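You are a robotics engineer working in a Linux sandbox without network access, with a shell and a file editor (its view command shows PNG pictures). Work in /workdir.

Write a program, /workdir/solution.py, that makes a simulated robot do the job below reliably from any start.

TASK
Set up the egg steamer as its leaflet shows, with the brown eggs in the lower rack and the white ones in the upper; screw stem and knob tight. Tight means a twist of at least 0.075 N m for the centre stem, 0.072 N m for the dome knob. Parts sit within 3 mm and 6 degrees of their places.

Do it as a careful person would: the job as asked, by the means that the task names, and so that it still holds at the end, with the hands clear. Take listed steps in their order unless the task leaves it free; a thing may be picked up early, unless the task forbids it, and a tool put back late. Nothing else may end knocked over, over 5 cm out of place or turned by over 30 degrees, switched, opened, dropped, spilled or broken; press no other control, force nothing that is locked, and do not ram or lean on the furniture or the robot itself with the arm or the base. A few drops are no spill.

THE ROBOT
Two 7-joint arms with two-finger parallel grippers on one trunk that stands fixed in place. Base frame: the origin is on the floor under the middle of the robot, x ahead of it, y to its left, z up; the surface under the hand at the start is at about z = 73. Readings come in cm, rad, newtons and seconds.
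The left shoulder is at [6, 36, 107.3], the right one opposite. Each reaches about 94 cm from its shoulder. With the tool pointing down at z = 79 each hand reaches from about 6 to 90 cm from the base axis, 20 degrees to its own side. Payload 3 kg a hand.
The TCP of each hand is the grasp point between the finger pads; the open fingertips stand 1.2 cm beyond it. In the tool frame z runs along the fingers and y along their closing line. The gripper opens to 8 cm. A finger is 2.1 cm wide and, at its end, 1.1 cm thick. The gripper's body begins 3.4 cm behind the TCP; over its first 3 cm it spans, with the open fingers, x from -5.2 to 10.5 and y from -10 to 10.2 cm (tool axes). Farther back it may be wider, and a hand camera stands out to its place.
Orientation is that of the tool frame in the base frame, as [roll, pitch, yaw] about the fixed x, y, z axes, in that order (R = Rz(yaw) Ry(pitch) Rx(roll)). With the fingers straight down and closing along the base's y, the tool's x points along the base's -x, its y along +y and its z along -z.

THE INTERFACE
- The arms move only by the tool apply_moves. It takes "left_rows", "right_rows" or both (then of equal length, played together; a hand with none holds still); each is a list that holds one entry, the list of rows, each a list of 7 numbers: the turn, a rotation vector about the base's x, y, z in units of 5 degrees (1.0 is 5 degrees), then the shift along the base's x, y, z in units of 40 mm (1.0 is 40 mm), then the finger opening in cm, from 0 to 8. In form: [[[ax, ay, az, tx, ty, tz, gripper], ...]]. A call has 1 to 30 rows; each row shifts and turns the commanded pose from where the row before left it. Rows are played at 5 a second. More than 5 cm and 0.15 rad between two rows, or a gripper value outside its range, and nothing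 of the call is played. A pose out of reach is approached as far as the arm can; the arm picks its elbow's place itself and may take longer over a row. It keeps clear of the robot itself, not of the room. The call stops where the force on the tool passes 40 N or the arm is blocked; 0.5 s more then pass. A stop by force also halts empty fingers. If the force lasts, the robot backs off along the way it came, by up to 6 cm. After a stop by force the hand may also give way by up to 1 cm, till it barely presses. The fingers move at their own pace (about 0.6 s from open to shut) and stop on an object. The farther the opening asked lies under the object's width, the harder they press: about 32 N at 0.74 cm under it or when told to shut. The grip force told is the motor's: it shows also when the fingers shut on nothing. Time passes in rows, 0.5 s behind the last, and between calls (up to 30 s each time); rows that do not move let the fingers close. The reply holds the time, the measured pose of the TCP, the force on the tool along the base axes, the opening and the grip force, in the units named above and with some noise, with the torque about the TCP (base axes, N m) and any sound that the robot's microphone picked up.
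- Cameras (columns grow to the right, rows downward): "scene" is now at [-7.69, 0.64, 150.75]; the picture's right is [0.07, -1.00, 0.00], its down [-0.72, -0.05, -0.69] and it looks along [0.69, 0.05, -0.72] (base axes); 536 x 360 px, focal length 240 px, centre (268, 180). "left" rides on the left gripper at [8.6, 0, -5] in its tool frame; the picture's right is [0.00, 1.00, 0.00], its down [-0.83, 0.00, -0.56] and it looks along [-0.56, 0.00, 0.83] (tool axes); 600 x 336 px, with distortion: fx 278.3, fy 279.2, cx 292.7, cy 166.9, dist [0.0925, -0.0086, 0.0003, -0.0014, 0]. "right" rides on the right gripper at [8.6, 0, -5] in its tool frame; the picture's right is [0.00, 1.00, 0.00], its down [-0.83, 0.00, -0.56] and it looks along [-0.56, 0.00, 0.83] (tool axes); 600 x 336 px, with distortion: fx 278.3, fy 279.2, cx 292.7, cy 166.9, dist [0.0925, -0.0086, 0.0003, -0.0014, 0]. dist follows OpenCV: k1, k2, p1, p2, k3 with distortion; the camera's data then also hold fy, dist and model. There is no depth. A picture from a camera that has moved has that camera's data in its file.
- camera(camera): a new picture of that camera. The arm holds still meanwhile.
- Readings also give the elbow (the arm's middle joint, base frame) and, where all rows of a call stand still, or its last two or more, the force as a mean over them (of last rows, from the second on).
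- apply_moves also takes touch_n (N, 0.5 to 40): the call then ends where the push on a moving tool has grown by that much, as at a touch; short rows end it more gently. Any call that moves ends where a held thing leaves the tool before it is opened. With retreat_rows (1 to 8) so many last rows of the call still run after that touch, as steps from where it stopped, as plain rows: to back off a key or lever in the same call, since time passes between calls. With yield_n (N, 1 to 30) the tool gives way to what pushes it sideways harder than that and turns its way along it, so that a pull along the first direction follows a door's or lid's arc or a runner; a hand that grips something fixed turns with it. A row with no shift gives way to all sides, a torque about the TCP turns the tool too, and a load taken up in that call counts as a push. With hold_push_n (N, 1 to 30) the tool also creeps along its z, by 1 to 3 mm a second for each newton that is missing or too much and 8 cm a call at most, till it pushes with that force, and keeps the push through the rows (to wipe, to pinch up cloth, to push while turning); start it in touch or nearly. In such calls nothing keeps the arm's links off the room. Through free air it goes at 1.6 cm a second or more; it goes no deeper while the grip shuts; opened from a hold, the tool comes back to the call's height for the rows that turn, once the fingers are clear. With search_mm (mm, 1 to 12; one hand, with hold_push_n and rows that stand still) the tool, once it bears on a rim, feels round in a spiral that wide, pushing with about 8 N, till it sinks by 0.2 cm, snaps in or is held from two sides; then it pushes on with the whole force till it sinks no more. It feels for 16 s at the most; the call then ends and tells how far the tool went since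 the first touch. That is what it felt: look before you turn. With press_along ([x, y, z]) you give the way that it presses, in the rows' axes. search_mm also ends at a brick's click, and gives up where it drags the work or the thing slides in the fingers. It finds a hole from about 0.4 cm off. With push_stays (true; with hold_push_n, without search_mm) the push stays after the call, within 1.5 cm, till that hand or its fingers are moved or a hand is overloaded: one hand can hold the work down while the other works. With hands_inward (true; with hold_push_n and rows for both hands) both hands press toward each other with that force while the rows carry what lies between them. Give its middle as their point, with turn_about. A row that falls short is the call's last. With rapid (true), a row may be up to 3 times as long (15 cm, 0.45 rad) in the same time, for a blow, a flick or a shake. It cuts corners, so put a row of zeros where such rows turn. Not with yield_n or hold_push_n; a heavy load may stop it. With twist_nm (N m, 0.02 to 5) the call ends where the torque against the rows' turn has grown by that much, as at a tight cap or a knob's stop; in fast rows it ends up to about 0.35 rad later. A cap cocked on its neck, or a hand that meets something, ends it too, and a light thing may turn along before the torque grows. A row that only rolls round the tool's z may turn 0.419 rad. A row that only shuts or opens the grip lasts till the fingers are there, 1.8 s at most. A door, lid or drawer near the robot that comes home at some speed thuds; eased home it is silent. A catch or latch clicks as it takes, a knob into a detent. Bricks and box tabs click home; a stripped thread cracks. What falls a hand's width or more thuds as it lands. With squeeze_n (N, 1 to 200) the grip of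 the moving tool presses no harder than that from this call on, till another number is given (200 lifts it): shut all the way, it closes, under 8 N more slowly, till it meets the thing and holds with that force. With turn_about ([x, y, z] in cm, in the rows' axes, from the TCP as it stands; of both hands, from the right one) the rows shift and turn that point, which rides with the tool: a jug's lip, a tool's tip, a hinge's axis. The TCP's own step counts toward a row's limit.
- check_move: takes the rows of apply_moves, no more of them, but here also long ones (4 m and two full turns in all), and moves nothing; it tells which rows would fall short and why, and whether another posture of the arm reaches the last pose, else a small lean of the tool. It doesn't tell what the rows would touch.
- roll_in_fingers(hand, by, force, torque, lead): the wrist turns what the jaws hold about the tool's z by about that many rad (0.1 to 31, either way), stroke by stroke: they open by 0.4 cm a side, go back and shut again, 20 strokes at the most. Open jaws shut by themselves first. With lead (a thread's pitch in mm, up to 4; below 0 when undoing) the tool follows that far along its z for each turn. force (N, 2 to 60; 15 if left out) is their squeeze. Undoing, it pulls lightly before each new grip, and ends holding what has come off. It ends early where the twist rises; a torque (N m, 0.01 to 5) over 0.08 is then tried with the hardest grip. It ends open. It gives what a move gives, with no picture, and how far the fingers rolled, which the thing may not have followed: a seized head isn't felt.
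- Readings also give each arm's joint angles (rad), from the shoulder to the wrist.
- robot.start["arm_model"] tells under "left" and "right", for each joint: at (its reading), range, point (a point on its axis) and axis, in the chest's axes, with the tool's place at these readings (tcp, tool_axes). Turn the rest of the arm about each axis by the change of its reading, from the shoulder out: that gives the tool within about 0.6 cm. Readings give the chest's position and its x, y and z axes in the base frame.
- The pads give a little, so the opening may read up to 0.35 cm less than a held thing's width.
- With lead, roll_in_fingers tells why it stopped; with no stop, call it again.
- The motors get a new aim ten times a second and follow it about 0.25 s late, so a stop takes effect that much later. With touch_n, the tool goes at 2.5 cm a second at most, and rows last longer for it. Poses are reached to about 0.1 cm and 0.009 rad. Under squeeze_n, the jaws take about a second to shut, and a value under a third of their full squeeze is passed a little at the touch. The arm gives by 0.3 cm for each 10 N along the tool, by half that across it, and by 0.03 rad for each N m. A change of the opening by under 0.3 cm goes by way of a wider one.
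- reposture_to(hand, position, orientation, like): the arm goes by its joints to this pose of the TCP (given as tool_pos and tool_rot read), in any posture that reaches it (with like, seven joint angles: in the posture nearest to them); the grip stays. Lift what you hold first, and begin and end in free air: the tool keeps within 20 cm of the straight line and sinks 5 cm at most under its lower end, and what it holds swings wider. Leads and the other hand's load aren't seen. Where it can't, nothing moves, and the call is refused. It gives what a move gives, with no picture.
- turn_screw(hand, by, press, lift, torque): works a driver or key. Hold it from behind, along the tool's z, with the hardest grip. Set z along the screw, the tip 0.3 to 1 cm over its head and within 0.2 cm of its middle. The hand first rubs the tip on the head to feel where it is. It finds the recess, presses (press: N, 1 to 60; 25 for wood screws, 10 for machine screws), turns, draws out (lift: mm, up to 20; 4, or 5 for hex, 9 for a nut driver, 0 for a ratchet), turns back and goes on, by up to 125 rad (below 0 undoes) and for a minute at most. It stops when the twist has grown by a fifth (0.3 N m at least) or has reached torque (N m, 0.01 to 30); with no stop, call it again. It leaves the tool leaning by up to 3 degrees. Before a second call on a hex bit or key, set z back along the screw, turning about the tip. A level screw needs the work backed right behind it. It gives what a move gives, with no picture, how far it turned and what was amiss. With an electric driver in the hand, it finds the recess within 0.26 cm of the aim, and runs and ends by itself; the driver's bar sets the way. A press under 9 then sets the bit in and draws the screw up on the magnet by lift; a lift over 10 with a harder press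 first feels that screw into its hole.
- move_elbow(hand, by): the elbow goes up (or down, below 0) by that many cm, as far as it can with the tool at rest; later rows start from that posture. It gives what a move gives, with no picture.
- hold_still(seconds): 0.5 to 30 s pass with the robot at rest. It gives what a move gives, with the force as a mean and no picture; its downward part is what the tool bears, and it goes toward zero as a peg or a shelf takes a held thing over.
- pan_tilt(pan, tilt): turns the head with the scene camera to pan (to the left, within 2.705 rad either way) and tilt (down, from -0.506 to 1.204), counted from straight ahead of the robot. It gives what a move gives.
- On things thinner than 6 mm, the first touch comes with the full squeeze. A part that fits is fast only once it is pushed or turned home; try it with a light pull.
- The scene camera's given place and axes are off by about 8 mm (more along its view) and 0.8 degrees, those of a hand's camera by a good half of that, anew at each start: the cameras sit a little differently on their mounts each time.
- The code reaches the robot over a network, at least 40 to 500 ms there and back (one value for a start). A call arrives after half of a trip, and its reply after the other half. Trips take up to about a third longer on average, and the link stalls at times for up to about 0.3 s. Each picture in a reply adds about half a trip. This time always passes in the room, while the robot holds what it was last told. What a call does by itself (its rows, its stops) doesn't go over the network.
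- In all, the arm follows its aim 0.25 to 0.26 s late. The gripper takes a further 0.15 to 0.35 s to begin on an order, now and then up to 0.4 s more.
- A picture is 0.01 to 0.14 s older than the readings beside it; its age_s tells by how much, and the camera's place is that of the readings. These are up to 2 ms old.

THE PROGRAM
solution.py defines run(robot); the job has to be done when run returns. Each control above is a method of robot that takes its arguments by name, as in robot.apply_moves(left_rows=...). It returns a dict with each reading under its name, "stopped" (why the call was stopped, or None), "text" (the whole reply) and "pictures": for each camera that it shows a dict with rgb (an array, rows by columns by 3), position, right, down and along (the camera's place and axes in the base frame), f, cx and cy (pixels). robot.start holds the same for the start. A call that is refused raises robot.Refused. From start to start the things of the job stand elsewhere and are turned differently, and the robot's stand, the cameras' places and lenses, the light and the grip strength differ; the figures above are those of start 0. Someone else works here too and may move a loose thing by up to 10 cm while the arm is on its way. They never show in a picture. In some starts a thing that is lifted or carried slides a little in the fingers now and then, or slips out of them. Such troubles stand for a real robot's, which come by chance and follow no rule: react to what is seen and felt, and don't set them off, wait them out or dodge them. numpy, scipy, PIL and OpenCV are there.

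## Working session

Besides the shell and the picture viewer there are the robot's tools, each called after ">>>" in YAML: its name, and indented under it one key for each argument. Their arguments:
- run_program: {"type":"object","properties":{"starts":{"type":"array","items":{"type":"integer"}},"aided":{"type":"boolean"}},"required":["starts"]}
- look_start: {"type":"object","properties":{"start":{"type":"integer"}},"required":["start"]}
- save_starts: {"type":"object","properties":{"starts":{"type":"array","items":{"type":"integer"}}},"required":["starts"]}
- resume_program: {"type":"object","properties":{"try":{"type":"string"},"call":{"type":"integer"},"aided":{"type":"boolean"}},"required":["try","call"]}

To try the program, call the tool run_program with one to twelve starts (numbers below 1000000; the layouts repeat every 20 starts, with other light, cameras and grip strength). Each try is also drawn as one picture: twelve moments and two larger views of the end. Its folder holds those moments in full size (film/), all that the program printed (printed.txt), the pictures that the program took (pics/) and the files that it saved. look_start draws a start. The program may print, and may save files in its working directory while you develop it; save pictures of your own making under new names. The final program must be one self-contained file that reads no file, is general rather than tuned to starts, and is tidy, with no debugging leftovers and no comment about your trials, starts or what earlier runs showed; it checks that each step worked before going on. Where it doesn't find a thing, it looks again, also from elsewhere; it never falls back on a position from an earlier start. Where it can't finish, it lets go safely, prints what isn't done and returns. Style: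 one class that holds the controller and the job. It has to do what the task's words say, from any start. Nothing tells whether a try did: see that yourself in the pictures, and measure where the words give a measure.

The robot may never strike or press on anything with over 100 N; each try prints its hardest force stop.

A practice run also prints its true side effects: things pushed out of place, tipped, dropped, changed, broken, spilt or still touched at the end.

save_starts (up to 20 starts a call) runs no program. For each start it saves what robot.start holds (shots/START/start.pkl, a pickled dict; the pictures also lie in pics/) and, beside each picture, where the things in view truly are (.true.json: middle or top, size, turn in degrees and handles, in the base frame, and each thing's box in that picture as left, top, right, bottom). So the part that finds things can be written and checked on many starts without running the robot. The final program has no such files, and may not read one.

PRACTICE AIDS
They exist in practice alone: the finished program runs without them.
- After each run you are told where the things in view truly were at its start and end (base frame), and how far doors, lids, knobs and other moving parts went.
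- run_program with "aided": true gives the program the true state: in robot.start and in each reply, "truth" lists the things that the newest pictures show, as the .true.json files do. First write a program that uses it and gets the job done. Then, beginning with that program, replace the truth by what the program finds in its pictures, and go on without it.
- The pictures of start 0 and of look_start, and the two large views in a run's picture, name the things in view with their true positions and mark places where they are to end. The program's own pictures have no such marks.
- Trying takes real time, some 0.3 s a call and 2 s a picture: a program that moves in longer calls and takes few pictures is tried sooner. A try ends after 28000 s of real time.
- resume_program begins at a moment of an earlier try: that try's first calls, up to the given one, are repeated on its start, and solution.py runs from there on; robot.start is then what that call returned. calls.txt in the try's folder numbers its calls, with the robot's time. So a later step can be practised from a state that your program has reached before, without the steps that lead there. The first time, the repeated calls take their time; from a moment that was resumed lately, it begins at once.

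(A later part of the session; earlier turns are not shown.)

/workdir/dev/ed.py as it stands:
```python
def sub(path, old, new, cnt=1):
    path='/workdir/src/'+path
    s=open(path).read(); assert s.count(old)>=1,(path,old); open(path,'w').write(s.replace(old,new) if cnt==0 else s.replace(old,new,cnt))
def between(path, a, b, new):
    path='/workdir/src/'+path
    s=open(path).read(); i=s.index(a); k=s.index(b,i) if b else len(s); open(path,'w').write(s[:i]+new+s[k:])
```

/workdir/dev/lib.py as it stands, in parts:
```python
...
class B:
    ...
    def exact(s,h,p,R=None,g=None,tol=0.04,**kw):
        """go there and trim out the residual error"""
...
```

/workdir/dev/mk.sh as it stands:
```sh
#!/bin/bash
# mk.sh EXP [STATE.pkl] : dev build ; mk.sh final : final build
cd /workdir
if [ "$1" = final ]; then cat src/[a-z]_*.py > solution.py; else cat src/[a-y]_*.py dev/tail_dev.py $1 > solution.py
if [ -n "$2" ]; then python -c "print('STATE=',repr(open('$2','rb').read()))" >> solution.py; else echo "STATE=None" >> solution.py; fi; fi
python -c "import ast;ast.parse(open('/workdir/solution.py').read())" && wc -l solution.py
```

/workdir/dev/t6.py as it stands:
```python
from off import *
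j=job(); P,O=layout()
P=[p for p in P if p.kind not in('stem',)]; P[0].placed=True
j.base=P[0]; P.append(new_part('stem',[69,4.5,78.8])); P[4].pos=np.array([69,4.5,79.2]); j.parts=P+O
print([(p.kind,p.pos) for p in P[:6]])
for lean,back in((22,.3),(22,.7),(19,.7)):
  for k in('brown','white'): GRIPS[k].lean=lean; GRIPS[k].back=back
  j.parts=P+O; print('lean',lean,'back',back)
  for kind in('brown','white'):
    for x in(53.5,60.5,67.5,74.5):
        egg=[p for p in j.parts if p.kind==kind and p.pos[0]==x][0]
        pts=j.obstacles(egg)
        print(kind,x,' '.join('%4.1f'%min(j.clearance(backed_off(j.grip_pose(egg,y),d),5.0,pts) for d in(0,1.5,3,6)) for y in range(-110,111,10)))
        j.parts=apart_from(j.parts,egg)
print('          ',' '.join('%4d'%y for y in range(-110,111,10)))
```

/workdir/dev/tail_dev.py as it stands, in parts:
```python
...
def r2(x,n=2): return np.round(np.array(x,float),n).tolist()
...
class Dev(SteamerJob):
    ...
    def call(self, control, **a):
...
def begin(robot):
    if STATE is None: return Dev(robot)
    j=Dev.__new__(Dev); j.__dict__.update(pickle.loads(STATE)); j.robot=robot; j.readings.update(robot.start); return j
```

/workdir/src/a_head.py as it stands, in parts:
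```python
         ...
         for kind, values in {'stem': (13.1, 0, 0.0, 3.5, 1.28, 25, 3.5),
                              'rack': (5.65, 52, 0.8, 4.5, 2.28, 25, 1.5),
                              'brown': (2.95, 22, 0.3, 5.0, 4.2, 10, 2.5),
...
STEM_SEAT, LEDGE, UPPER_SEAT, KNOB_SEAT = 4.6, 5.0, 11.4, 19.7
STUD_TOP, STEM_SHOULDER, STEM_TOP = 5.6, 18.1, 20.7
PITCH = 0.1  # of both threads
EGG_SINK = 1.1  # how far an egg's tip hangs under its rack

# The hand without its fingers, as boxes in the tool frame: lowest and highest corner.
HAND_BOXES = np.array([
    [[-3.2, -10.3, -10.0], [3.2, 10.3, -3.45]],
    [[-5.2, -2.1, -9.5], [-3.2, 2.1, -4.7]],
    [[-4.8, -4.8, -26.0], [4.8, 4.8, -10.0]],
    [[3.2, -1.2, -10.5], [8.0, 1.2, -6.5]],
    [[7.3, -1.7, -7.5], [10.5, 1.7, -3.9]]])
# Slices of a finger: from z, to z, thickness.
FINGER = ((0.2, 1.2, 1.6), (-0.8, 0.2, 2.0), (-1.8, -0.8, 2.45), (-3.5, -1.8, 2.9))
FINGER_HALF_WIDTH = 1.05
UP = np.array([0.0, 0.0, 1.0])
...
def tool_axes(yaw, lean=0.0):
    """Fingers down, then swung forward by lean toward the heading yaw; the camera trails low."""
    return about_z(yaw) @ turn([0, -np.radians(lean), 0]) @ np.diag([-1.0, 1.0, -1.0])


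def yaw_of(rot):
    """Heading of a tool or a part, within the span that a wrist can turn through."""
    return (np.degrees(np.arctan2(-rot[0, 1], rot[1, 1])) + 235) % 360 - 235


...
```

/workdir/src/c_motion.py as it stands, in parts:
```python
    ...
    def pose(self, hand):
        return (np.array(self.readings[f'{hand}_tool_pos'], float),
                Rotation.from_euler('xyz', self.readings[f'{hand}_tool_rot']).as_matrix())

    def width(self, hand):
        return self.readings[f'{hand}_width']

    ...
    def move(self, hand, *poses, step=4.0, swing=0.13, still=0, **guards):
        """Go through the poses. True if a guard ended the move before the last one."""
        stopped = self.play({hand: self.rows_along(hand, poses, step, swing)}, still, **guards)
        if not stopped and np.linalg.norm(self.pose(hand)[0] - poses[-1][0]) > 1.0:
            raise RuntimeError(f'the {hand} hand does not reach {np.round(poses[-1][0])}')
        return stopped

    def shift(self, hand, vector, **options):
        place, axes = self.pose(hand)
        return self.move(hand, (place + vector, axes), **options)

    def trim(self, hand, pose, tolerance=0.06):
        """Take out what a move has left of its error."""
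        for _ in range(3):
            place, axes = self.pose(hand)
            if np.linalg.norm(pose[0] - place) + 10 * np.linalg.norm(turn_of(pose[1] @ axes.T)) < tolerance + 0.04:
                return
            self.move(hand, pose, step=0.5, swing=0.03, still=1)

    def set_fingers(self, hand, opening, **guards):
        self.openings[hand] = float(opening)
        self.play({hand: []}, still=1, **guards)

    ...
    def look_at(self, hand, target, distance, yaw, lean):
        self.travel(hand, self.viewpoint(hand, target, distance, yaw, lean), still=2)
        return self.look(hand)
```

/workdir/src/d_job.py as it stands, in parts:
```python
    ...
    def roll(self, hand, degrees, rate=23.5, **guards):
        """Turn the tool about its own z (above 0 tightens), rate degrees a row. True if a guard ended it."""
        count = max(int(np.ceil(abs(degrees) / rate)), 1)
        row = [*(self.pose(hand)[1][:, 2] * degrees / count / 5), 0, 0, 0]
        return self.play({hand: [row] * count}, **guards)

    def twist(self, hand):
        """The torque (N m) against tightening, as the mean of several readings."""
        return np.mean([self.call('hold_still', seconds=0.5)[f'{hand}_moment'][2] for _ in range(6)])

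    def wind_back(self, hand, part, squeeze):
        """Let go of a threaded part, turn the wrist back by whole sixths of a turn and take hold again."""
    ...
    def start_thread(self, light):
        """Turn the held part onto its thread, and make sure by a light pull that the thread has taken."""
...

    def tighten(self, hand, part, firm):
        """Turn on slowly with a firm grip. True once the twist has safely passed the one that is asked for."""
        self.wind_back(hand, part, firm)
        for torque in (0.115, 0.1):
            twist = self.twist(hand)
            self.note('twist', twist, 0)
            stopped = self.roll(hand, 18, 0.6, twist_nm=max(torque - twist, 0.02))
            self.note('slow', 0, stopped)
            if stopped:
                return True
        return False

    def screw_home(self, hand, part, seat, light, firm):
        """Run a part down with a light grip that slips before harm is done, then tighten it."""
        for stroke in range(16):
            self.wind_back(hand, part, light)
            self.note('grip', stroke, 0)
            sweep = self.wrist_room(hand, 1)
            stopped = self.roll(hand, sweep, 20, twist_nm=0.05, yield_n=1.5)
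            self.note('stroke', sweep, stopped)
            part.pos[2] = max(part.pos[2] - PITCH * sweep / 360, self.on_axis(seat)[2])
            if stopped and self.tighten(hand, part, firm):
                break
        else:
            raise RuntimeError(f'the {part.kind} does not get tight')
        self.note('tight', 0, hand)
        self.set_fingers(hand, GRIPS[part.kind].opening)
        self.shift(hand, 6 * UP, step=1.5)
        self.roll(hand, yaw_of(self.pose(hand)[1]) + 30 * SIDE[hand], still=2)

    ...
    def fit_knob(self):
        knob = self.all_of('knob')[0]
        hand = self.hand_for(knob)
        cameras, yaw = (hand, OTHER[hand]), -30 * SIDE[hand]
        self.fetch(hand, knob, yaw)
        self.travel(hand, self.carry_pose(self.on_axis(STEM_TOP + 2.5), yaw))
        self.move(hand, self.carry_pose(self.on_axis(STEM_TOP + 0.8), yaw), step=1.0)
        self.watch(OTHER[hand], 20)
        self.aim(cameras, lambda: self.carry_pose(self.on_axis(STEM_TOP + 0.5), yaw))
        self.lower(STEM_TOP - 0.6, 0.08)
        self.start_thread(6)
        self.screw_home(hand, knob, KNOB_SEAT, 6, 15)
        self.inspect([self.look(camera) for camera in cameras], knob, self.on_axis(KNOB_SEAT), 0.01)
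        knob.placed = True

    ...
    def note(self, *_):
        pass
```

```bash
cd /workdir; for r in 005_start0 006_start0 007_start0; do echo == $r; grep -v "^left_\|^right_\|^chest\|^head\|^clock" runs/$r/printed.txt | cut -c1-200 | head -70; done; tail -30 runs/007_start0/solution.py
```

```text
== 005_start0
 r t 1.5 p [55.05, -28.08, 101.92] dr [0.1 0.  0. ] F [1.3, 0.6, -0.2] M [-0.02, -0.02, 0.0] w 7.98 0.1 q [ 0.2 -0.1  0.   2.3  0.   0.9  0.2]  
 l t 2.9 p [62.15, 21.99, 102.12] dr [ 0.1  0.  -0. ] F [1.0, -0.2, 0.1] M [-0.02, -0.01, 0.0] w 8.01 0.0 q [ 0.1  0.1  0.1  2.  -0.   1.   0.3]  
 l t 4.9 p [55.74, 20.05, 95.89] dr [0. 0. 0.] F [0.3, 0.2, -0.7] M [-0.01, 0.0, -0.03] w 8.01 0.0 q [ 0.1  0.1  0.2  2.3 -0.   0.8  0.3]  
 l t 8.3 p [61.58, 24.01, 96.89] dr [-0.1  0.2  0. ] F [0.2, 0.2, 0.3] M [-0.06, -0.01, 0.02] w 8.01 0.0 q [ 0.1  0.2  0.2  2.  -0.2  1.  -0.7]  
 l t 10.7 p [66.27, 16.21, 95.17] dr [-0.1  0.1  0.1] F [0.3, 0.2, -0.2] M [0.0, 0.01, 0.02] w 8.01 0.0 q [ 0.3  0.7  0.2  1.3 -0.4  1.6 -0.5]  
 l t 14.0 p [68.3, 20.05, 95.18] dr [-0.3  0.1  0.3] F [-0.6, -0.9, 0.0] M [-0.01, 0.02, -0.01] w 8.01 0.1 q [0.2 0.9 0.1 1.1 0.1 1.8 0.2]  
 l t 17.5 p [66.07, 23.69, 95.06] dr [-0.1 -0.   0.1] F [0.2, -0.2, 0.6] M [0.0, -0.01, 0.01] w 8.01 0.0 q [ 0.1  0.5 -0.   1.7  0.6  1.3  0.8]  
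 l t 19.9 p [61.58, 15.85, 97.05] dr [-0.  -0.2  0.1] F [0.2, -0.9, 0.8] M [-0.01, -0.02, 0.03] w 8.01 0.0 q [ 0.3  0.3 -0.   2.   0.2  0.9  1.2]  
 l t 22.9 p [65.93, 24.04, 100.14] dr [ 0.   0.2 -0. ] F [0.0, -0.8, 0.4] M [0.03, 0.02, -0.01] w 8.01 0.1 q [0.2 0.3 0.  1.9 0.  1.  0.2]  
 r t 25.0 p [54.92, -19.93, 94.01] dr [-0. -0.  0.] F [0.1, -0.2, 1.0] M [-0.01, 0.0, 0.02] w 7.98 0.1 q [ 0.2  0.1  0.1  2.3 -0.   0.7  0.3]  
 r t 28.4 p [60.02, -16.72, 95.26] dr [-0.1  0.  -0. ] F [0.2, -0.2, -0.3] M [0.02, -0.01, -0.03] w 7.98 0.0 q [0.3 0.2 0.  2.1 0.2 0.9 1.2]  
 r t 30.8 p [64.08, -23.64, 93.07] dr [ 0.1 -0.3 -0.3] F [-0.6, 0.0, 0.5] M [0.0, 0.02, -0.01] w 7.98 0.0 q [0.  0.4 0.1 1.8 0.5 1.2 0.8]  
 r t 34.1 p [66.2, -19.96, 93.13] dr [ 0.2 -0.   0.3] F [-0.5, 0.1, 0.3] M [0.01, -0.01, -0.01] w 7.98 0.1 q [0.1 0.8 0.1 1.2 0.  1.7 0.2]  
 r t 37.5 p [64.18, -16.36, 93.13] dr [ 0.2  0.1 -0.1] F [-0.4, -0.1, -0.2] M [-0.02, -0.04, 0.03] w 7.98 0.1 q [ 0.3  0.7  0.2  1.5 -0.4  1.6 -0.4]  
 r t 39.9 p [60.05, -23.42, 95.15] dr [-0.1 -0.  -0.2] F [0.3, -0.7, -0.2] M [0.0, 0.02, 0.02] w 7.98 0.1 q [ 0.   0.2  0.3  2.1 -0.2  1.  -0.6]  
 r t 42.1 p [60.11, -23.97, 100.04] dr [-0.   0.   0.1] F [-0.2, 0.3, -0.1] M [0.06, 0.04, 0.03] w 7.98 0.1 q [-0.1  0.1  0.3  2.1 -0.   0.9 -1.3]  
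 r t 44.6 p [65.9, -7.66, 94.31] dr [-0.2  0.  -0.1] F [-0.7, -0.7, -0.7] M [-0.01, -0.02, 0.02] w 7.98 0.1 q [-0.   0.4  0.4  2.   0.3  0.5 -1.2]  
exact2 l t 50.4 p [69.98, 19.48, 92.98] dr [-0.1  0.  -0.1] F [-0.3, 1.1, 0.5] M [-0.02, -0.01, 0.02] w 4.0 0.2 q [ 0.2  0.5  0.   1.8 -0.   0.9  0.3]  
exact1 l t 53.3 p [69.99, 19.48, 87.59] dr [-0.1 -0.1 -0.1] F [-0.1, 0.4, 0.4] M [0.02, -0.02, -0.01] w 4.0 0.0 q [ 0.2  0.6  0.   1.8 -0.   0.8  0.3]  
 l t 55.9 p [69.99, 19.49, 87.56] dr [-0.1  0.  -0.1] F [-0.4, -0.3, 0.1] M [0.0, 0.04, 0.03] w 1.31 21.5 q [ 0.2  0.6  0.   1.8 -0.   0.8  0.3]  
 l t 58.1 p [69.99, 19.5, 94.64] dr [-0.1  0.  -0.1] F [0.5, -0.7, -1.3] M [0.0, 0.01, 0.0] w 1.31 21.6 q [ 0.2  0.5  0.   1.7 -0.   0.9  0.3]  
exact2 l t 65.7 p [69.02, 4.58, 94.63] dr [0. 0. 0.] F [7.1, 12.3, 0.0] M [-0.87, 0.42, 0.51] w 1.31 21.4 q [-0.2  0.9  0.9  1.5 -0.7  1.2  0.8]  
    T steamer base [69.0, 4.5, 77.0] yaw -90.0 tilt 0 [74.2, 79.9]
    T centre stem [69.0, 4.6, 89.6] yaw -90.0 tilt 0 [81.5, 97.6]
 l t 68.5 p [69.05, 4.5, 94.26] dr [0. 0. 0.] F [0.1, 1.2, 1.2] M [-0.1, 0.0, 0.0] w 1.31 21.2 q [-0.2  0.9  0.9  1.5 -0.7  1.2  0.8] stopped in row 4 (left hand): the force on the tool changed by as 
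    T steamer base [69.0, 4.5, 77.0] yaw -90.0 tilt 0 [74.2, 79.9]
    T centre stem [69.0, 4.4, 89.2] yaw -90.0 tilt 1 [81.2, 97.3]
roll_in_fingers l t 84.7 p [69.14, 4.54, 94.04] dr [0. 0. 0.] F [0.1, 1.6, 0.1] M [0.03, 0.03, 0.01] w 0.52 16.8 q [-0.2  0.9  1.   1.5 -0.7  1.1  0.7] the grip shut on nothing ['fingers rolled: 0.192
    T steamer base [69.0, 4.5, 77.1] yaw -90.0 tilt 0 [74.2, 79.9]
    T centre stem [69.0, 4.6, 87.3] yaw -98.0 tilt 0 [79.2, 95.3]
_joint angles: [-0.045, 0.431, 0.464, 1.986, 0.358, 0.52, -1.234]
fingers rolled: 0.192
strokes: 1
stopped: the grip shut on nothing
roll_in_fingers l t 97.3 p [69.15, 4.63, 94.07] dr [0. 0. 0.] F [-1.0, 0.0, 1.0] M [-0.02, 0.01, 0.02] w 1.19 0.1 q [-0.2  0.9  0.9  1.5 -0.7  1.2  0.6] the twist at the wrist rose to the torque asked
    T steamer base [69.0, 4.5, 77.0] yaw -90.0 tilt 0 [74.2, 79.9]
    T centre stem [69.0, 4.5, 87.3] yaw -95.0 tilt 0 [79.2, 95.3]
29, 0.463, 1.986, 0.354, 0.522, -1.23]
fingers rolled: 0.035
strokes: 2
stopped: the twist at the wrist rose to the torque asked for
roll_in_fingers l t 110.4 p [69.11, 4.63, 94.06] dr [0. 0. 0.] F [-0.5, 1.1, -0.1] M [-0.02, -0.01, -0.01] w 1.18 0.0 q [-0.2  0.8  0.9  1.5 -0.7  1.1  0.6] the twist at the wrist rose to the torque a
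    T steamer base [69.0, 4.5, 77.0] yaw -90.0 tilt 0 [74.2, 79.9]
    T centre stem [69.0, 4.5, 87.3] yaw -95.0 tilt 0 [79.2, 95.3]
29, 0.464, 1.986, 0.356, 0.52, -1.234]
fingers rolled: 0.035
strokes: 2
stopped: the twist at the wrist rose to the torque asked for
== 006_start0
 r t 1.5 p [55.06, -28.05, 101.94] dr [ 0.1  0.1 -0. ] F [1.3, 0.7, -0.2] M [-0.03, -0.01, 0.01] w 7.98 0.1 q [ 0.2 -0.1  0.   2.3  0.   0.9  0.2]  
exact2 l t 6.2 p [69.98, 19.53, 93.01] dr [0.1 0.1 0.1] F [-0.4, 0.2, -0.1] M [-0.02, -0.01, 0.01] w 4.0 0.0 q [ 0.1  0.5  0.1  1.8 -0.1  0.9  0.3]  
exact2 l t 11.6 p [69.89, 19.51, 87.63] dr [ 0.3 -0.1 -0.1] F [-0.5, 0.3, -0.2] M [0.0, 0.0, -0.05] w 4.0 0.1 q [ 0.1  0.6  0.1  1.8 -0.1  0.8  0.3]  
 l t 14.1 p [69.9, 19.47, 87.62] dr [ 0.   0.  -0.1] F [-0.6, 0.4, 0.4] M [-0.02, -0.01, -0.03] w 1.28 21.1 q [ 0.1  0.6  0.1  1.8 -0.1  0.8  0.3]  
 l t 16.4 p [69.97, 19.53, 94.54] dr [ 0.   0.  -0.1] F [0.8, -0.2, -0.5] M [0.0, 0.02, -0.01] w 1.28 21.2 q [ 0.1  0.5  0.1  1.8 -0.1  0.9  0.3]  
exact2 l t 22.5 p [68.93, 4.54, 94.14] dr [ 0.2 -0.1  0. ] F [0.0, -0.3, -0.5] M [0.0, 0.01, -0.01] w 1.28 21.0 q [ 0.3  0.6  0.2  1.5 -0.1  1.   0.5]  
    T steamer base [69.0, 4.5, 77.0] yaw -90.0 tilt 0 [74.2, 79.9]
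    T centre stem [69.0, 4.5, 89.0] yaw -90.0 tilt 0 [81.0, 97.1]
 l t 25.4 p [68.92, 4.49, 92.39] dr [0. 0. 0.] F [-2.6, 1.2, 0.1] M [0.02, -0.03, -0.02] w 1.28 21.7 q [ 0.3  0.6  0.2  1.6 -0.1  1.   0.5] stopped in row 8 (left hand): the force on the tool changed 
    T steamer base [69.0, 4.5, 77.1] yaw -90.0 tilt 0 [74.2, 79.9]
    T centre stem [69.0, 4.5, 87.3] yaw -90.0 tilt 0 [79.2, 95.3]
roll_in_fingers l t 88.7 p [69.03, 4.5, 92.18] dr [0. 0. 0.] F [0.1, -1.1, -0.4] M [-0.01, -0.02, 0.02] w 2.19 0.1 q [-0.1  0.8  0.8  1.5 -0.6  1.1 -3.4]  ['fingers rolled: 19.897', 'strokes: 7']
    T steamer base [69.0, 4.5, 77.0] yaw -90.0 tilt 0 [74.2, 79.9]
    T centre stem [69.0, 4.5, 86.9] yaw -147.0 tilt 0 [78.9, 95.0]
roll_in_fingers l t 123.9 p [69.01, 4.5, 92.08] dr [0. 0. 0.] F [-0.5, 0.2, 0.2] M [-0.02, 0.02, 0.02] w 2.19 0.0 q [ 0.1  0.7  0.4  1.5 -0.3  1.  -1.6] the twist at the wrist rose to the torque asked
    T steamer base [69.0, 4.5, 77.0] yaw -90.0 tilt 0 [74.2, 79.9]
    T centre stem [69.0, 4.5, 86.9] yaw -83.0 tilt 0 [78.8, 94.9]
roll_in_fingers l t 136.4 p [68.99, 4.49, 92.07] dr [0. 0. 0.] F [-0.3, -0.7, 0.3] M [0.0, -0.02, 0.02] w 2.19 0.1 q [ 0.1  0.7  0.5  1.5 -0.3  1.  -1.7] the twist at the wrist rose to the torque aske
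    T steamer base [69.0, 4.5, 77.0] yaw -90.0 tilt 0 [74.2, 79.9]
    T centre stem [69.0, 4.5, 86.9] yaw -83.0 tilt 0 [78.8, 94.9]
 l t 138.1 p [68.99, 4.49, 92.07] dr [0. 0. 0.] F [0.8, -0.7, -0.1] M [0.04, 0.0, -0.01] w 3.98 0.0 q [ 0.1  0.7  0.5  1.5 -0.3  1.  -1.7]  
 l t 139.5 p [68.91, 4.54, 100.08] dr [-0.   0.   0.1] F [0.3, -1.3, 0.1] M [0.0, 0.02, -0.04] w 3.98 0.1 q [ 0.1  0.6  0.5  1.5 -0.3  1.2 -1.7]  
 l t 144.3 p [60.06, 30.04, 100.01] dr [-0.2  0.1  0.3] F [-0.7, 0.3, -0.3] M [-0.01, -0.04, 0.03] w 3.98 0.1 q [-0.   0.1  0.1  2.2 -0.   0.9  0.1]  
== 007_start0
 r t 125.4 p [59.99, -23.98, 95.05] dr [-0.   0.1  0. ] F [0.6, 0.1, 0.0] M [0.0, 0.01, -0.03] w 7.98 0.1 q   
still r t 126.7 p [59.95, -24.0, 95.04] dr [-0. -0.  0.] F [0.2, 1.2, 0.3] M [0.0, -0.02, -0.01] w 7.98 0.0 q   
still r t 128.0 p [59.95, -24.0, 95.04] dr [-0. -0.  0.] F [-0.4, -1.4, -0.2] M [0.0, 0.02, 0.0] w 7.98 0.0 q   
still r t 129.2 p [59.95, -24.0, 95.04] dr [-0. -0.  0.] F [-0.4, -0.2, -0.2] M [0.01, -0.01, -0.01] w 7.98 0.0 q   
[0.05, 0, 0] [0.05 0.   0.  ] [-0.05  0.    0.04]
[0.05, 0, 0] [0.1 0.  0. ] [ 0.06 -0.02  0.02]
[0.05, 0, 0] [0.15 0.   0.  ] [ 0.05 -0.01  0.01]
[-0.05, 0, 0] [0.1 0.  0. ] [ 0.05 -0.01  0.01]
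[-0.05, 0, 0] [0.05 0.   0.  ] [ 0.05 -0.01  0.01]
[-0.05, 0, 0] [0. 0. 0.] [-0.05 -0.03  0.02]
[0, 0.1, 0] [0.  0.1 0. ] [-0.04  0.1   0.05]
[0, -0.1, 0] [0. 0. 0.] [-0.06 -0.01  0.03]
[0, 0, 0] [0. 0. 0.] [-0.06  0.    0.04]
[0, 0, 0] [0. 0. 0.] [-0.06  0.    0.03]
 l t 141.2 p [69.01, 4.46, 92.02] dr [0. 0. 0.] F [0.3, 0.1, 0.1] M [0.0, -0.02, 0.0] w 1.25 32.0 q   
0 [-0.  -0.  -3.8] [0.01, -0.01, 0.14] 32.1 [] [-90.0, -87.0]
1 [ 0.1 -0.1 -7.7] [0.01, 0.0, 0.11] 32.3 [] 
2 [ -0.   -0.2 -11.6] [-0.03, 0.01, 0.11] 32.0 [] [-90.0, -90.0]
3 [ -0.   -0.2 -15.8] [0.05, -0.02, 0.07] 31.8 [] 
4 [ -0.   -0.2 -19.9] [-0.05, 0.03, 0.02] 31.8 [] [-90.0, -90.0]
5 [  0.   -0.2 -23.8] [0.05, -0.02, 0.04] 32.0 [] 
6 [  0.   -0.3 -27.8] [0.0, 0.0, 0.01] 31.7 [] [-90.0, -90.0]
7 [  0.1  -0.3 -32. ] [0.0, 0.0, 0.04] 32.4 [] 
8 [ -0.1  -0.1 -35.9] [-0.03, 0.02, 0.14] 31.8 [] [-90.0, -90.0]
9 [ -0.1  -0.1 -39.6] [-0.01, 0.01, 0.18] 32.6 [] 
10 [ -0.1  -0.2 -43.8] [-0.02, 0.01, 0.18] 32.5 [] [-90.0, -90.0]
11 [ -0.   -0.2 -47.7] [-0.03, -0.02, 0.07] 32.1 [] 
12 [ -0.1  -0.2 -58. ] [0.02, -0.04, -0.03] 32.2 [] [-90.0, -90.0]
13 [ -0.   -0.3 -67.6] [-0.05, -0.05, 0.15] 32.0 [] 
14 [  0.2  -0.3 -77.9] [-0.03, 0.02, 0.1] 31.8 [] [-90.0, -90.0]
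15 [  0.   -0.4 -88.1] [-0.08, 0.03, -0.04] 31.6 [] 
16 [  0.3  -0.2 -97.7] [-0.01, 0.01, 0.15] 31.8 [] [-90.0, -90.0]
17 [  -0.    -0.3 -107.7] [0.0, 0.05, 0.04] 31.9 [] 
18 [ 1.000e-01 -1.000e-01 -1.179e+02] [0.02, 0.06, -0.02] 32.2 [] [-90.0, -90.0]
19 [ 1.000e-01 -0.000e+00 -1.279e+02] [-0.01, -0.02, 0.11] 31.9 [] 
20 [   0.4   -0.3 -137.3] [-0.09, -0.07, 0.01] 32.0 [] [-96.0, -96.0]
21 [   0.3   -0.3 -137.3] [-0.05, -0.07, -0.03] 31.9 ['left hand out of reach, approached as far as the arm can: row 1 (row 1: joint 7 at its end (1 is at the shoulder); short by 0.0 cm and 0.087 rad)
22 [   0.3   -0.3 -137.3] [-0.06, -0.02, -0.03] 32.2 ['left hand out of reach, approached as far as the arm can: row 1 (row 1: joint 7 at its end (1 is at the shoulder); short by 0.0 cm and 0.087 rad)
23 [ 3.000e-01 -1.000e-01 -1.373e+02] [-0.06, -0.02, 0.0] 32.3 ['left hand out of reach, approached as far as the arm can: row 1 (row 1: joint 7 at its end (1 is at the shoulder); short by 0.1 cm and 
24 [ 3.000e-01 -1.000e-01 -1.373e+02] [-0.05, -0.04, 0.02] 32.0 ['left hand out of reach, approached as far as the arm can: row 1 (row 1: joint 7 at its end (1 is at the shoulder); short by 0.0 cm and
25 [ 3.000e-01 -1.000e-01 -1.373e+02] [-0.04, -0.06, 0.04] 32.2 ['left hand out of reach, approached as far as the arm can: row 1 (row 1: joint 7 at its end (1 is at the shoulder); short by 0.0 cm and
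left hand out of reach, approached as far as the arm can: row 1 (row 1: joint 7 at its end (1 is at the shoulder); short by 0.0 cm and 0.087 rad)
left joints allow a turn about the tool's z of: [0.0, -5.76]
            s.go(h,s.p[h]+e,er.as_matrix()@s.R[h],still=1,show=False)
        s.show(h,f'exact{i}')
    def call(s,h,name,**kw):
        s.last=getattr(s.r,name)(**kw); s.p[h],s.R[h]=s.meas(h); s.show(h,name); return s.last
    def truth(s,*names):
        r=s.r.camera(camera='scene')
        for t in r.get('truth',[]):
            if any(n in t['name'] for n in names): print('    T',t['name'],t['centre'],'yaw',t['yaw'],'tilt',t['tilt'],t['foot_top_z'])
    def view(s,h,name,T,d,yaw,tilt):
        R=Rz(yaw)@Ry(-tilt)@DOWN
        s.go(h,s.campose(T,d,R),R,still=2)
        return s.pic(h,name)
def run(robot):
    b=B(robot); b.q=False
    h='right'
    p=np.array([60,-24,95.])
    b.go(h,p,DOWN)
    for i in range(3): 
        b.last=robot.hold_still(seconds=0.5); b.show(h,'still')
    for d in ([.05,0,0],[.05,0,0],[.05,0,0],[-.05,0,0],[-.05,0,0],[-.05,0,0],[0,.1,0],[0,-.1,0],[0,0,0],[0,0,0]):
        b.go(h,b.p[h]+d,show=False); print(d,(b.p[h]-p).round(2),(b.meas(h)[0]-p).round(2))
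    h='left'
    b.go(h,g=0,still=4,squeeze_n=60)
    R0=b.meas(h)[1]
    for i in range(26):
        b.go(h,R=Rz(-4 if i<12 else -10)@b.R[h],still=5,show=False)
        l=b.last
        print(i,np.degrees(Rot.from_matrix(b.meas(h)[1]@R0.T).as_rotvec()).round(1),l['left_moment'],l['left_finger_force'],[x for x in l['text'].split('\n') if not x.startswith(('left_','right_','chest','head','clock')) and 'joints allow' not in x], [t['yaw'] for t in robot.camera(camera='scene')['truth'] if 'stem' in t['name'] and 'hold' not in t['name'] or 'base' in t['name']] if i%2==0 else '')
    print(b.last['text'])
    print(robot.hold_still(seconds=2)['text'])
```

```bash
cd /workdir; cat > dev/e30.py <<'E'
def run(robot):
    j=begin(robot); j.save=False; h='left'; j.grip=None; j.openings[h]=0.0; j.openings['right']=8.0
    def T():
        r=robot.camera(camera='right'); return [(t['name'][-4:],t['yaw'],t['centre'][:2]) for t in r['truth'] if t['name'] in('centre stem','steamer base')]
    print(T())
    for k in range(30):
        j.roll(h,1.0,1.0); m=[j.readings['left_moment'][2]]+[j.call('hold_still',seconds=.5)['left_moment'][2] for _ in range(3)]
        print('yaw %.1f'%yaw_of(j.pose(h)[1]),m,'%.3f'%np.mean(m),'w',j.width(h),T() if k%3==2 else '')
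    j.set_fingers(h,3); j.shift(h,8*UP); print(T())
    j.move('right',(np.array([56,-46,101.]),tool_axes(0)))
    j.set_fingers(h,0,squeeze_n=10)
    top=np.array([69.0,4.4,94.9]); A=tool_axes(0)
    j.move(h,(np.array([69,4.4,102.]),A),still=1)
    pts=[(x,0) for x in(-5.7,-5.2,-4.6,-4.0,-3.4,-2.8)]+[(x,2.6) for x in(-4.6,-3.8,-3.2,-2.6)]+[(x,7.15) for x in(-3.7,-3.2,-2.8,-2.4)]+[(x,7.15) for x in(2.4,2.8,3.2,3.7)]+[(x,4) for x in(2.4,2.8,3.2,3.7,5)]+[(x,0) for x in(2.6,3.2,4,5.5,7,8.5,10,10.9)]+[(x,y) for x in(5.5,9) for y in(1.6,2.3,3.2)]
    for x,y in pts:
        p=top-A@[x,y,0]
        cur=j.pose(h)[0]
        j.move(h,(np.append(cur[:2],96.6),A),(np.append(p[:2],96.6),A),(np.append(p[:2],92.2),A),step=2,still=1)
        j.trim(h,(np.append(p[:2],92.2),A))
        hit=j.shift(h,-4.7*UP,step=.16,touch_n=1.5)
        print('probe',x,y,hit,'at',r2((top-j.pose(h)[0])@j.pose(h)[1]),j.readings['left_force'])
    j.shift(h,10*UP); j.look_at('right',top-10*UP,40,30,10); print(T())
E
dev/mk.sh dev/e30.py runs/022_start5/state_survey.pkl; sed -n 83,87p runs/022_start5/calls.txt
```

```text
1211 solution.py
83 154.3 s hold_still
84 155.5 s hold_still
85 158.3 s apply_moves
86 159.1 s apply_moves
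87 160.3 s hold_still
```

>>> resume_program:
  try: "022_start5"
  call: 85
  aided: true

```text
start 5: the program crashed; ended at 626 s after 291 calls; force stops 0; side effects: none; picture: runs/023_start5/film.png
truly, at the start (base frame, cm): steamer base middle [69.0, 4.5, 77.0], turned -90.0 degrees; egg rack middle [72.4, -28.3, 77.4], turned -90.0 degrees; brown egg middle [53.5, -8.9, 77.4], turned -90.0 degrees; brown egg middle [60.5, -8.9, 77.4], turned -90.0 degrees; brown egg middle [67.5, -8.9, 77.4], turned -90.0 degrees; brown egg middle [74.5, -8.9, 77.4], turned -90.0 degrees; egg rack middle [55.6, -28.3, 77.4], turned -90.0 degrees; white egg middle [53.5, -15.7, 77.4], turned -90.0 degrees; white egg middle [60.5, -15.7, 77.4], turned -90.0 degrees; white egg middle [67.5, -15.7, 77.4], turned -90.0 degrees; white egg middle [74.5, -15.7, 77.4], turned -90.0 degrees; riser ring middle [72.6, 36.0, 77.7], turned -90.0 degrees; steamer dome middle [55.4, 36.0, 78.3], turned -90.0 degrees; centre stem middle [70.0, 19.5, 82.5], turned -90.0 degrees; dome knob middle [59.0, 19.5, 75.2], turned -90.0 degrees; pulp egg holder middle [64.0, -12.3, 75.1], turned -90.0 degrees
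truly, at the end (base frame, cm): steamer base middle [69.1, 4.2, 77.0], turned -87.0 degrees; egg rack middle [72.4, -28.3, 77.4], turned -90.0 degrees; brown egg middle [53.5, -8.9, 77.4], turned -90.0 degrees; brown egg middle [60.5, -8.9, 77.4], turned -90.0 degrees; brown egg middle [67.5, -8.9, 77.4], turned -90.0 degrees; brown egg middle [74.5, -8.9, 77.4], turned -90.0 degrees; egg rack middle [55.6, -28.3, 77.4], turned -90.0 degrees; white egg middle [53.5, -15.7, 77.4], turned -90.0 degrees; white egg middle [60.5, -15.7, 77.4], turned -90.0 degrees; white egg middle [67.5, -15.7, 77.4], turned -90.0 degrees; white egg middle [74.5, -15.7, 77.4], turned -90.0 degrees; riser ring middle [72.6, 36.0, 77.7], turned -90.0 degrees; steamer dome middle [55.4, 36.0, 78.3], turned -90.0 degrees; centre stem middle [69.1, 4.2, 86.9], turned -87.0 degrees; dome knob middle [59.0, 19.5, 75.2], turned -90.0 degrees; egg steamer leaflet middle [94.9, -4.5, 86.3], turned -90.0 degrees
obe 3.2 7.15 True at [3.19, 7.22, -3.42] [0.0, 0.4, 0.0]
probe 3.7 7.15 True at [3.65, 7.15, -4.47] [0.6, -0.2, 0.7]
probe 2.4 4 True at [2.38, 3.95, -3.39] [0.3, 0.6, 0.6]
probe 2.8 4 True at [2.82, 4.03, -3.37] [1.0, 0.3, 0.0]
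probe 3.2 4 True at [3.34, 4.04, -3.38] [-0.3, -0.2, -0.8]
probe 3.7 4 True at [3.7, 3.97, -4.53] [-0.3, -0.4, 0.4]
probe 5 4 True at [5.04, 4.02, -6.33] [0.3, 0.0, -0.5]
probe 2.6 0 True at [2.52, 0.11, -3.39] [0.2, 0.3, 0.2]
probe 3.2 0 True at [3.09, 0.05, -3.38] [-0.9, 0.3, 0.9]
probe 4 0 True at [4.07, 0.11, -6.58] [0.3, -0.2, -0.3]
probe 5.5 0 False at [5.52, 0.05, -7.53] [0.9, -0.5, 0.3]
probe 7 0 True at [7.01, -0.01, -7.22] [-0.3, -0.2, 0.1]
probe 8.5 0 True at [8.44, 0.01, -5.58] [0.0, -0.5, -0.7]
probe 10 0 True at [10.07, -0.02, -5.17] [0.6, 0.6, 0.5]
probe 10.9 0 True at [10.9, -0.12, -6.48] [1.5, -1.1, -0.5]
probe 5.5 1.6 False at [5.53, 1.61, -7.53] [-0.8, -0.3, 0.2]
probe 5.5 2.3 False at [5.53, 2.18, -7.52] [0.1, 0.6, 0.4]
probe 5.5 3.2 False at [5.65, 3.17, -7.5] [0.3, -0.1, 0.1]
probe 9 1.6 True at [8.97, 1.6, -5.33] [0.2, 0.3, 0.7]
probe 9 2.3 False at [9.09, 2.41, -7.5] [0.0, 0.0, 0.0]
probe 9 3.2 False at [9.08, 3.23, -7.47] [-1.0, 0.1, -0.6]
   ! 297 apply_moves ['right hand out of reach, approached as far as the arm can: row 10 (row 10: the arm would meet the other arm; short by 2.9 cm and 0.035 rad)']
Traceback (most recent call last):
  File "solution.py", line 1210, in run
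    j.shift(h,10*UP); j.look_at('right',top-10*UP,40,30,10); print(T())
                      ~~~~~~~~~^^^^^^^^^^^^^^^^^^^^^^^^^^^^
  File "solution.py", line 720, in look_at
    self.travel(hand, self.viewpoint(hand, target, distance, yaw, lean), still=2)
    ~~~~~~~~~~~^^^^^^^^^^^^^^^^^^^^^^^^^^^^^^^^^^^^^^^^^^^^^^^^^^^^^^^^^^^^^^^^^^
  File "solution.py", line 705, in travel
    self.move(hand, *route, step=3.0 if grip else 4.5, swing=0.11 if grip else 0.14, still=still)
    ~~~~~~~~~^^^^^^^^^^^^^^^^^^^^^^^^^^^^^^^^^^^^^^^^^^^^^^^^^^^^^^^^^^^^^^^^^^^^^^^^^^^^^^^^^^^^
  File "solution.py", line 641, in move
    stopped = self.play({hand: self.rows_along(hand, poses, step, swing)}, still, **guards)
  File "solution.py", line 632, in play
    raise RuntimeError('a pose is out of reach')
RuntimeError: a pose is out of reach
```

```bash
cd /workdir; cat runs/023_start5/printed.txt | cut -c1-200 | head -52
```

```text
[('base', -85.0, [69.2, 4.2]), ('stem', -74.0, [69.2, 4.2])]
yaw 29.0 [0.11, 0.05, 0.05, 0.08] 0.073 w 1.28 
yaw 28.1 [0.11, 0.09, 0.06, 0.07] 0.083 w 1.28 
yaw 27.2 [0.1, 0.11, 0.1, 0.1] 0.103 w 1.28 [('base', -85.0, [69.2, 4.2]), ('stem', -76.0, [69.2, 4.2])]
yaw 26.1 [0.08, 0.11, 0.06, 0.07] 0.080 w 1.28 
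yaw 25.1 [0.13, 0.07, 0.06, 0.11] 0.092 w 1.28 
yaw 24.2 [0.12, 0.09, 0.08, 0.08] 0.092 w 1.28 [('base', -86.0, [69.2, 4.2]), ('stem', -78.0, [69.2, 4.2])]
yaw 23.2 [0.12, 0.1, 0.1, 0.07] 0.098 w 1.28 
yaw 22.2 [0.1, 0.09, 0.1, 0.07] 0.090 w 1.28 
yaw 21.0 [0.14, 0.11, 0.16, 0.18] 0.148 w 1.28 [('base', -86.0, [69.2, 4.2]), ('stem', -80.0, [69.2, 4.2])]
yaw 20.2 [0.08, 0.13, 0.08, 0.09] 0.095 w 1.28 
yaw 19.1 [0.13, 0.11, 0.09, 0.11] 0.110 w 1.28 
yaw 18.2 [0.08, 0.07, 0.09, 0.1] 0.085 w 1.28 [('base', -86.0, [69.2, 4.2]), ('stem', -82.0, [69.2, 4.2])]
yaw 17.1 [0.12, 0.09, 0.09, 0.09] 0.098 w 1.28 
yaw 16.2 [0.09, 0.08, 0.06, 0.06] 0.072 w 1.28 
yaw 15.1 [0.11, 0.09, 0.07, 0.06] 0.083 w 1.28 [('base', -86.0, [69.2, 4.2]), ('stem', -85.0, [69.2, 4.2])]
yaw 14.2 [0.12, 0.05, 0.09, 0.09] 0.087 w 1.25 
yaw 13.1 [0.11, 0.05, 0.07, 0.07] 0.075 w 1.28 
yaw 12.3 [0.15, 0.13, 0.14, 0.11] 0.133 w 1.28 [('base', -86.0, [69.2, 4.2]), ('stem', -86.0, [69.2, 4.3])]
yaw 11.1 [0.12, 0.05, 0.04, 0.07] 0.070 w 1.29 
yaw 10.2 [0.12, 0.12, 0.06, 0.08] 0.095 w 1.29 
yaw 8.9 [0.11, 0.08, 0.09, 0.06] 0.085 w 1.29 [('base', -86.0, [69.2, 4.3]), ('stem', -86.0, [69.2, 4.3])]
yaw 8.1 [0.12, 0.09, 0.1, 0.08] 0.098 w 1.3 
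yaw 7.1 [0.12, 0.08, 0.08, 0.05] 0.083 w 1.3 
yaw 6.2 [0.04, 0.08, 0.07, 0.05] 0.060 w 1.3 [('base', -87.0, [69.1, 4.2]), ('stem', -87.0, [69.1, 4.2])]
yaw 5.2 [0.1, 0.08, 0.08, 0.05] 0.077 w 1.3 
yaw 4.1 [0.1, 0.1, 0.05, 0.06] 0.077 w 1.3 
yaw 3.0 [0.12, 0.1, 0.12, 0.05] 0.097 w 1.3 [('base', -87.0, [69.1, 4.2]), ('stem', -87.0, [69.1, 4.2])]
yaw 2.0 [0.11, 0.09, 0.05, 0.04] 0.072 w 1.3 
yaw 1.1 [0.06, 0.03, 0.0, -0.01] 0.020 w 1.3 
yaw -0.1 [0.08, 0.1, 0.05, 0.06] 0.072 w 1.3 [('base', -87.0, [69.1, 4.2]), ('stem', -87.0, [69.1, 4.2])]
[('base', -87.0, [69.1, 4.2]), ('stem', -87.0, [69.1, 4.2])]
probe -5.7 0 True at [-5.68, -0.1, -7.28] [-0.2, -0.3, 1.1]
probe -5.2 0 True at [-5.14, -0.06, -4.51] [0.0, 0.2, 0.2]
probe -4.6 0 True at [-4.53, 0.05, -4.49] [-0.9, 0.9, -0.2]
probe -4.0 0 True at [-4.0, -0.11, -4.51] [0.3, 0.5, -0.6]
probe -3.4 0 True at [-3.34, 0.02, -4.49] [-0.8, 0.0, 0.7]
probe -2.8 0 True at [-2.77, -0.07, -3.37] [-1.0, 0.3, -0.7]
probe -4.6 2.6 True at [-4.63, 2.61, -7.29] [-0.4, -0.8, 0.5]
probe -3.8 2.6 True at [-3.78, 2.57, -5.92] [-1.4, 0.9, 0.9]
probe -3.2 2.6 True at [-3.23, 2.64, -3.47] [0.3, 0.8, -0.1]
probe -2.6 2.6 True at [-2.56, 2.61, -3.39] [-0.6, -0.4, 0.6]
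probe -3.7 7.15 True at [-3.77, 7.29, -4.92] [0.1, -0.1, -0.7]
probe -3.2 7.15 True at [-3.19, 7.18, -3.43] [-0.2, 0.6, 0.5]
probe -2.8 7.15 True at [-2.71, 7.19, -3.37] [-0.5, -0.4, 0.4]
probe -2.4 7.15 True at [-2.44, 7.22, -3.4] [0.3, 0.3, 0.3]
probe 2.4 7.15 True at [2.41, 7.15, -3.38] [0.7, -1.1, 0.9]
probe 2.8 7.15 True at [2.82, 7.11, -3.39] [0.1, 0.1, 0.7]
probe 3.2 7.15 True at [3.19, 7.22, -3.42] [0.0, 0.4, 0.0]
probe 3.7 7.15 True at [3.65, 7.15, -4.47] [0.6, -0.2, 0.7]
probe 2.4 4 True at [2.38, 3.95, -3.39] [0.3, 0.6, 0.6]
probe 2.8 4 True at [2.82, 4.03, -3.37] [1.0, 0.3, 0.0]
```

```bash
cd /workdir
python - <<'E'
import sys; sys.path.insert(0,'dev')
from ed import *
between('a_head.py','HAND_BOXES = ','# Slices of a finger','''HAND_BOXES = np.array([
    [[-3.1, -10.3, -10.0], [3.1, 10.3, -3.4]],
    [[-5.2, -2.0, -9.5], [-3.1, 2.0, -4.5]],
    [[-3.5, -10.3, -10.0], [3.5, 10.3, -4.4]],
    [[-4.8, -4.8, -26.0], [4.8, 4.8, -10.0]],
    [[3.1, -1.2, -10.5], [8.0, 1.2, -7.2]],
    [[7.6, -1.7, -8.0], [10.6, 1.7, -5.0]]])
''')
sub('a_head.py',"'rack': (5.65, 52, 0.8,","'rack': (5.65, 54, 0.6,")
between('d_job.py','    def tighten','    def screw_home','''    def tighten(self, hand, part, firm):
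        """Turn on slowly with a firm grip, then test the twist. True if it is safely over the one asked for."""
        self.wind_back(hand, part, firm)
        stopped = self.roll(hand, 40, 2, twist_nm=0.2)
        self.note('home', 0, stopped)
        self.wind_back(hand, part, firm)
        twist = self.twist(hand)
        self.note('twist', twist, 0)
        stopped = self.roll(hand, 30, 1, twist_nm=max(TESTED_TWIST - twist, 0.03))
        self.note('slow', 0, stopped)
        return stopped

''')
sub('a_head.py',"PITCH = 0.1  # of both threads\n","PITCH = 0.1  # of both threads\nTESTED_TWIST = 0.095  # N m; 0.075 is asked of the stem and 0.072 of the knob\n")
sub('d_job.py',"for _ in range(6)])","for _ in range(4)])")
sub('d_job.py',"self.start_thread(6)\n        self.screw_home(hand, knob, KNOB_SEAT, 6, 15)","self.start_thread(6)\n        self.screw_home(hand, knob, KNOB_SEAT, 6, 12)")
E
sed -i 's/for lean,back in((22,.3),(22,.7),(19,.7))/for lean,back in((21,.4),(20,.6))/; s/for kind in(.brown.,.white.):\n    for x/XX/; s/5.0,pts/4.9,pts/' dev/t6.py; cd dev; python t6.py
```

```text
[('base', array([69. ,  4.5, 74.2])), ('knob', array([59. , 19.5, 74.2])), ('riser', array([72.6, 36. , 74.2])), ('dome', array([55.4, 36. , 74.2])), ('rack', array([69. ,  4.5, 79.2])), ('rack', array([ 72.4, -28.3,  74.2]))]
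lean 21 back 0.4
brown 53.5 -0.0 -0.0  0.2  0.3  0.5  0.5  0.5  0.5  0.5  0.3  0.2  0.0 -0.1 -0.1 -0.0 -0.1  0.2  0.3 -0.1  0.2  0.2 -0.0 -0.0
brown 60.5 -0.6 -0.8 -0.5  0.1  0.2  0.2  0.3  0.3  0.2 -0.1  0.2  0.0 -0.1 -0.1 -0.3 -0.7 -0.7 -0.1 -0.1  0.2  0.2 -0.0 -0.1
brown 67.5 -0.3 -1.3 -0.9 -0.2 -0.6 -0.8 -0.4  0.1  0.1 -0.1  0.1  0.0 -0.1 -0.1 -0.3 -0.7 -0.7 -0.1 -0.1  0.2  0.2 -0.0 -0.1
brown 74.5  0.2 -0.7 -0.6 -0.3 -0.9 -0.6 -0.6 -0.7 -0.4 -0.1  0.2  0.0 -0.1 -0.1 -0.3 -0.7 -0.7 -0.1  0.5  0.5  0.5  0.2 -0.1
white 53.5 -0.0 -0.0  0.2  0.3  0.5  0.5  0.5  0.5  0.5  0.5  0.5  0.5  0.5  0.5  0.5  0.5  0.5  0.5  0.5  0.3  0.2 -0.0 -0.0
white 60.5 -0.0 -0.0  0.2  0.3  0.5  0.5  0.5  0.5  0.5  0.5  0.5  0.5  0.5  0.5  0.5  0.5  0.5  0.5  0.5  0.3  0.2 -0.0 -0.0
white 67.5 -0.0 -0.0  0.2  0.3  0.5  0.5  0.5  0.5  0.5  0.5  0.5  0.5  0.5  0.5  0.5  0.5  0.5  0.5  0.5  0.3  0.2 -0.0 -0.2
white 74.5  0.5  0.5  0.5  0.5  0.5  0.5  0.5  0.5  0.5  0.5  0.5  0.5  0.5  0.5  0.5  0.5  0.5  0.5 -0.4 -0.9 -0.5  0.5  0.5
lean 20 back 0.6
brown 53.5  0.0  0.1  0.3  0.4  0.6  0.7  0.7  0.7  0.7  0.4  0.2  0.1 -0.1 -0.1  0.2  0.1  0.4  0.6  0.1  0.4  0.3  0.1  0.0
brown 60.5 -0.2 -0.4 -0.4  0.4  0.4  0.4  0.4  0.4  0.4  0.1  0.2  0.1 -0.1 -0.1 -0.0 -0.3 -0.3  0.0  0.1  0.4  0.3  0.1  0.0
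brown 67.5 -0.2 -1.3 -0.9 -0.2 -0.3 -0.4 -0.1  0.1  0.3  0.1  0.2  0.1 -0.1 -0.1 -0.0 -0.3 -0.3  0.0  0.1  0.4  0.3  0.1  0.0
brown 74.5  0.4 -0.5 -0.3 -0.2 -0.8 -0.6 -0.3 -0.4 -0.4  0.1  0.2  0.1 -0.1 -0.1 -0.0 -0.3 -0.3  0.0  0.7  0.7  0.7  0.4  0.1
white 53.5  0.0  0.1  0.3  0.4  0.6  0.7  0.7  0.7  0.7  0.7  0.7  0.7  0.7  0.7  0.7  0.7  0.7  0.7  0.6  0.4  0.3  0.1  0.0
white 60.5  0.0  0.1  0.3  0.4  0.6  0.7  0.7  0.7  0.7  0.7  0.7  0.7  0.7  0.7  0.7  0.7  0.7  0.7  0.6  0.4  0.3  0.1  0.0
white 67.5  0.0  0.1  0.3  0.4  0.6  0.7  0.7  0.7  0.7  0.7  0.7  0.7  0.7  0.7  0.7  0.7  0.7  0.7  0.6  0.4  0.3  0.1 -0.0
white 74.5  0.7  0.7  0.7  0.7  0.7  0.7  0.7  0.7  0.7  0.7  0.7  0.7  0.6  0.6  0.7  0.7  0.7  0.7 -0.4 -0.7 -0.5  0.7  0.7
           -110 -100  -90  -80  -70  -60  -50  -40  -30  -20  -10    0   10   20   30   40   50   60   70   80   90  100  110
```

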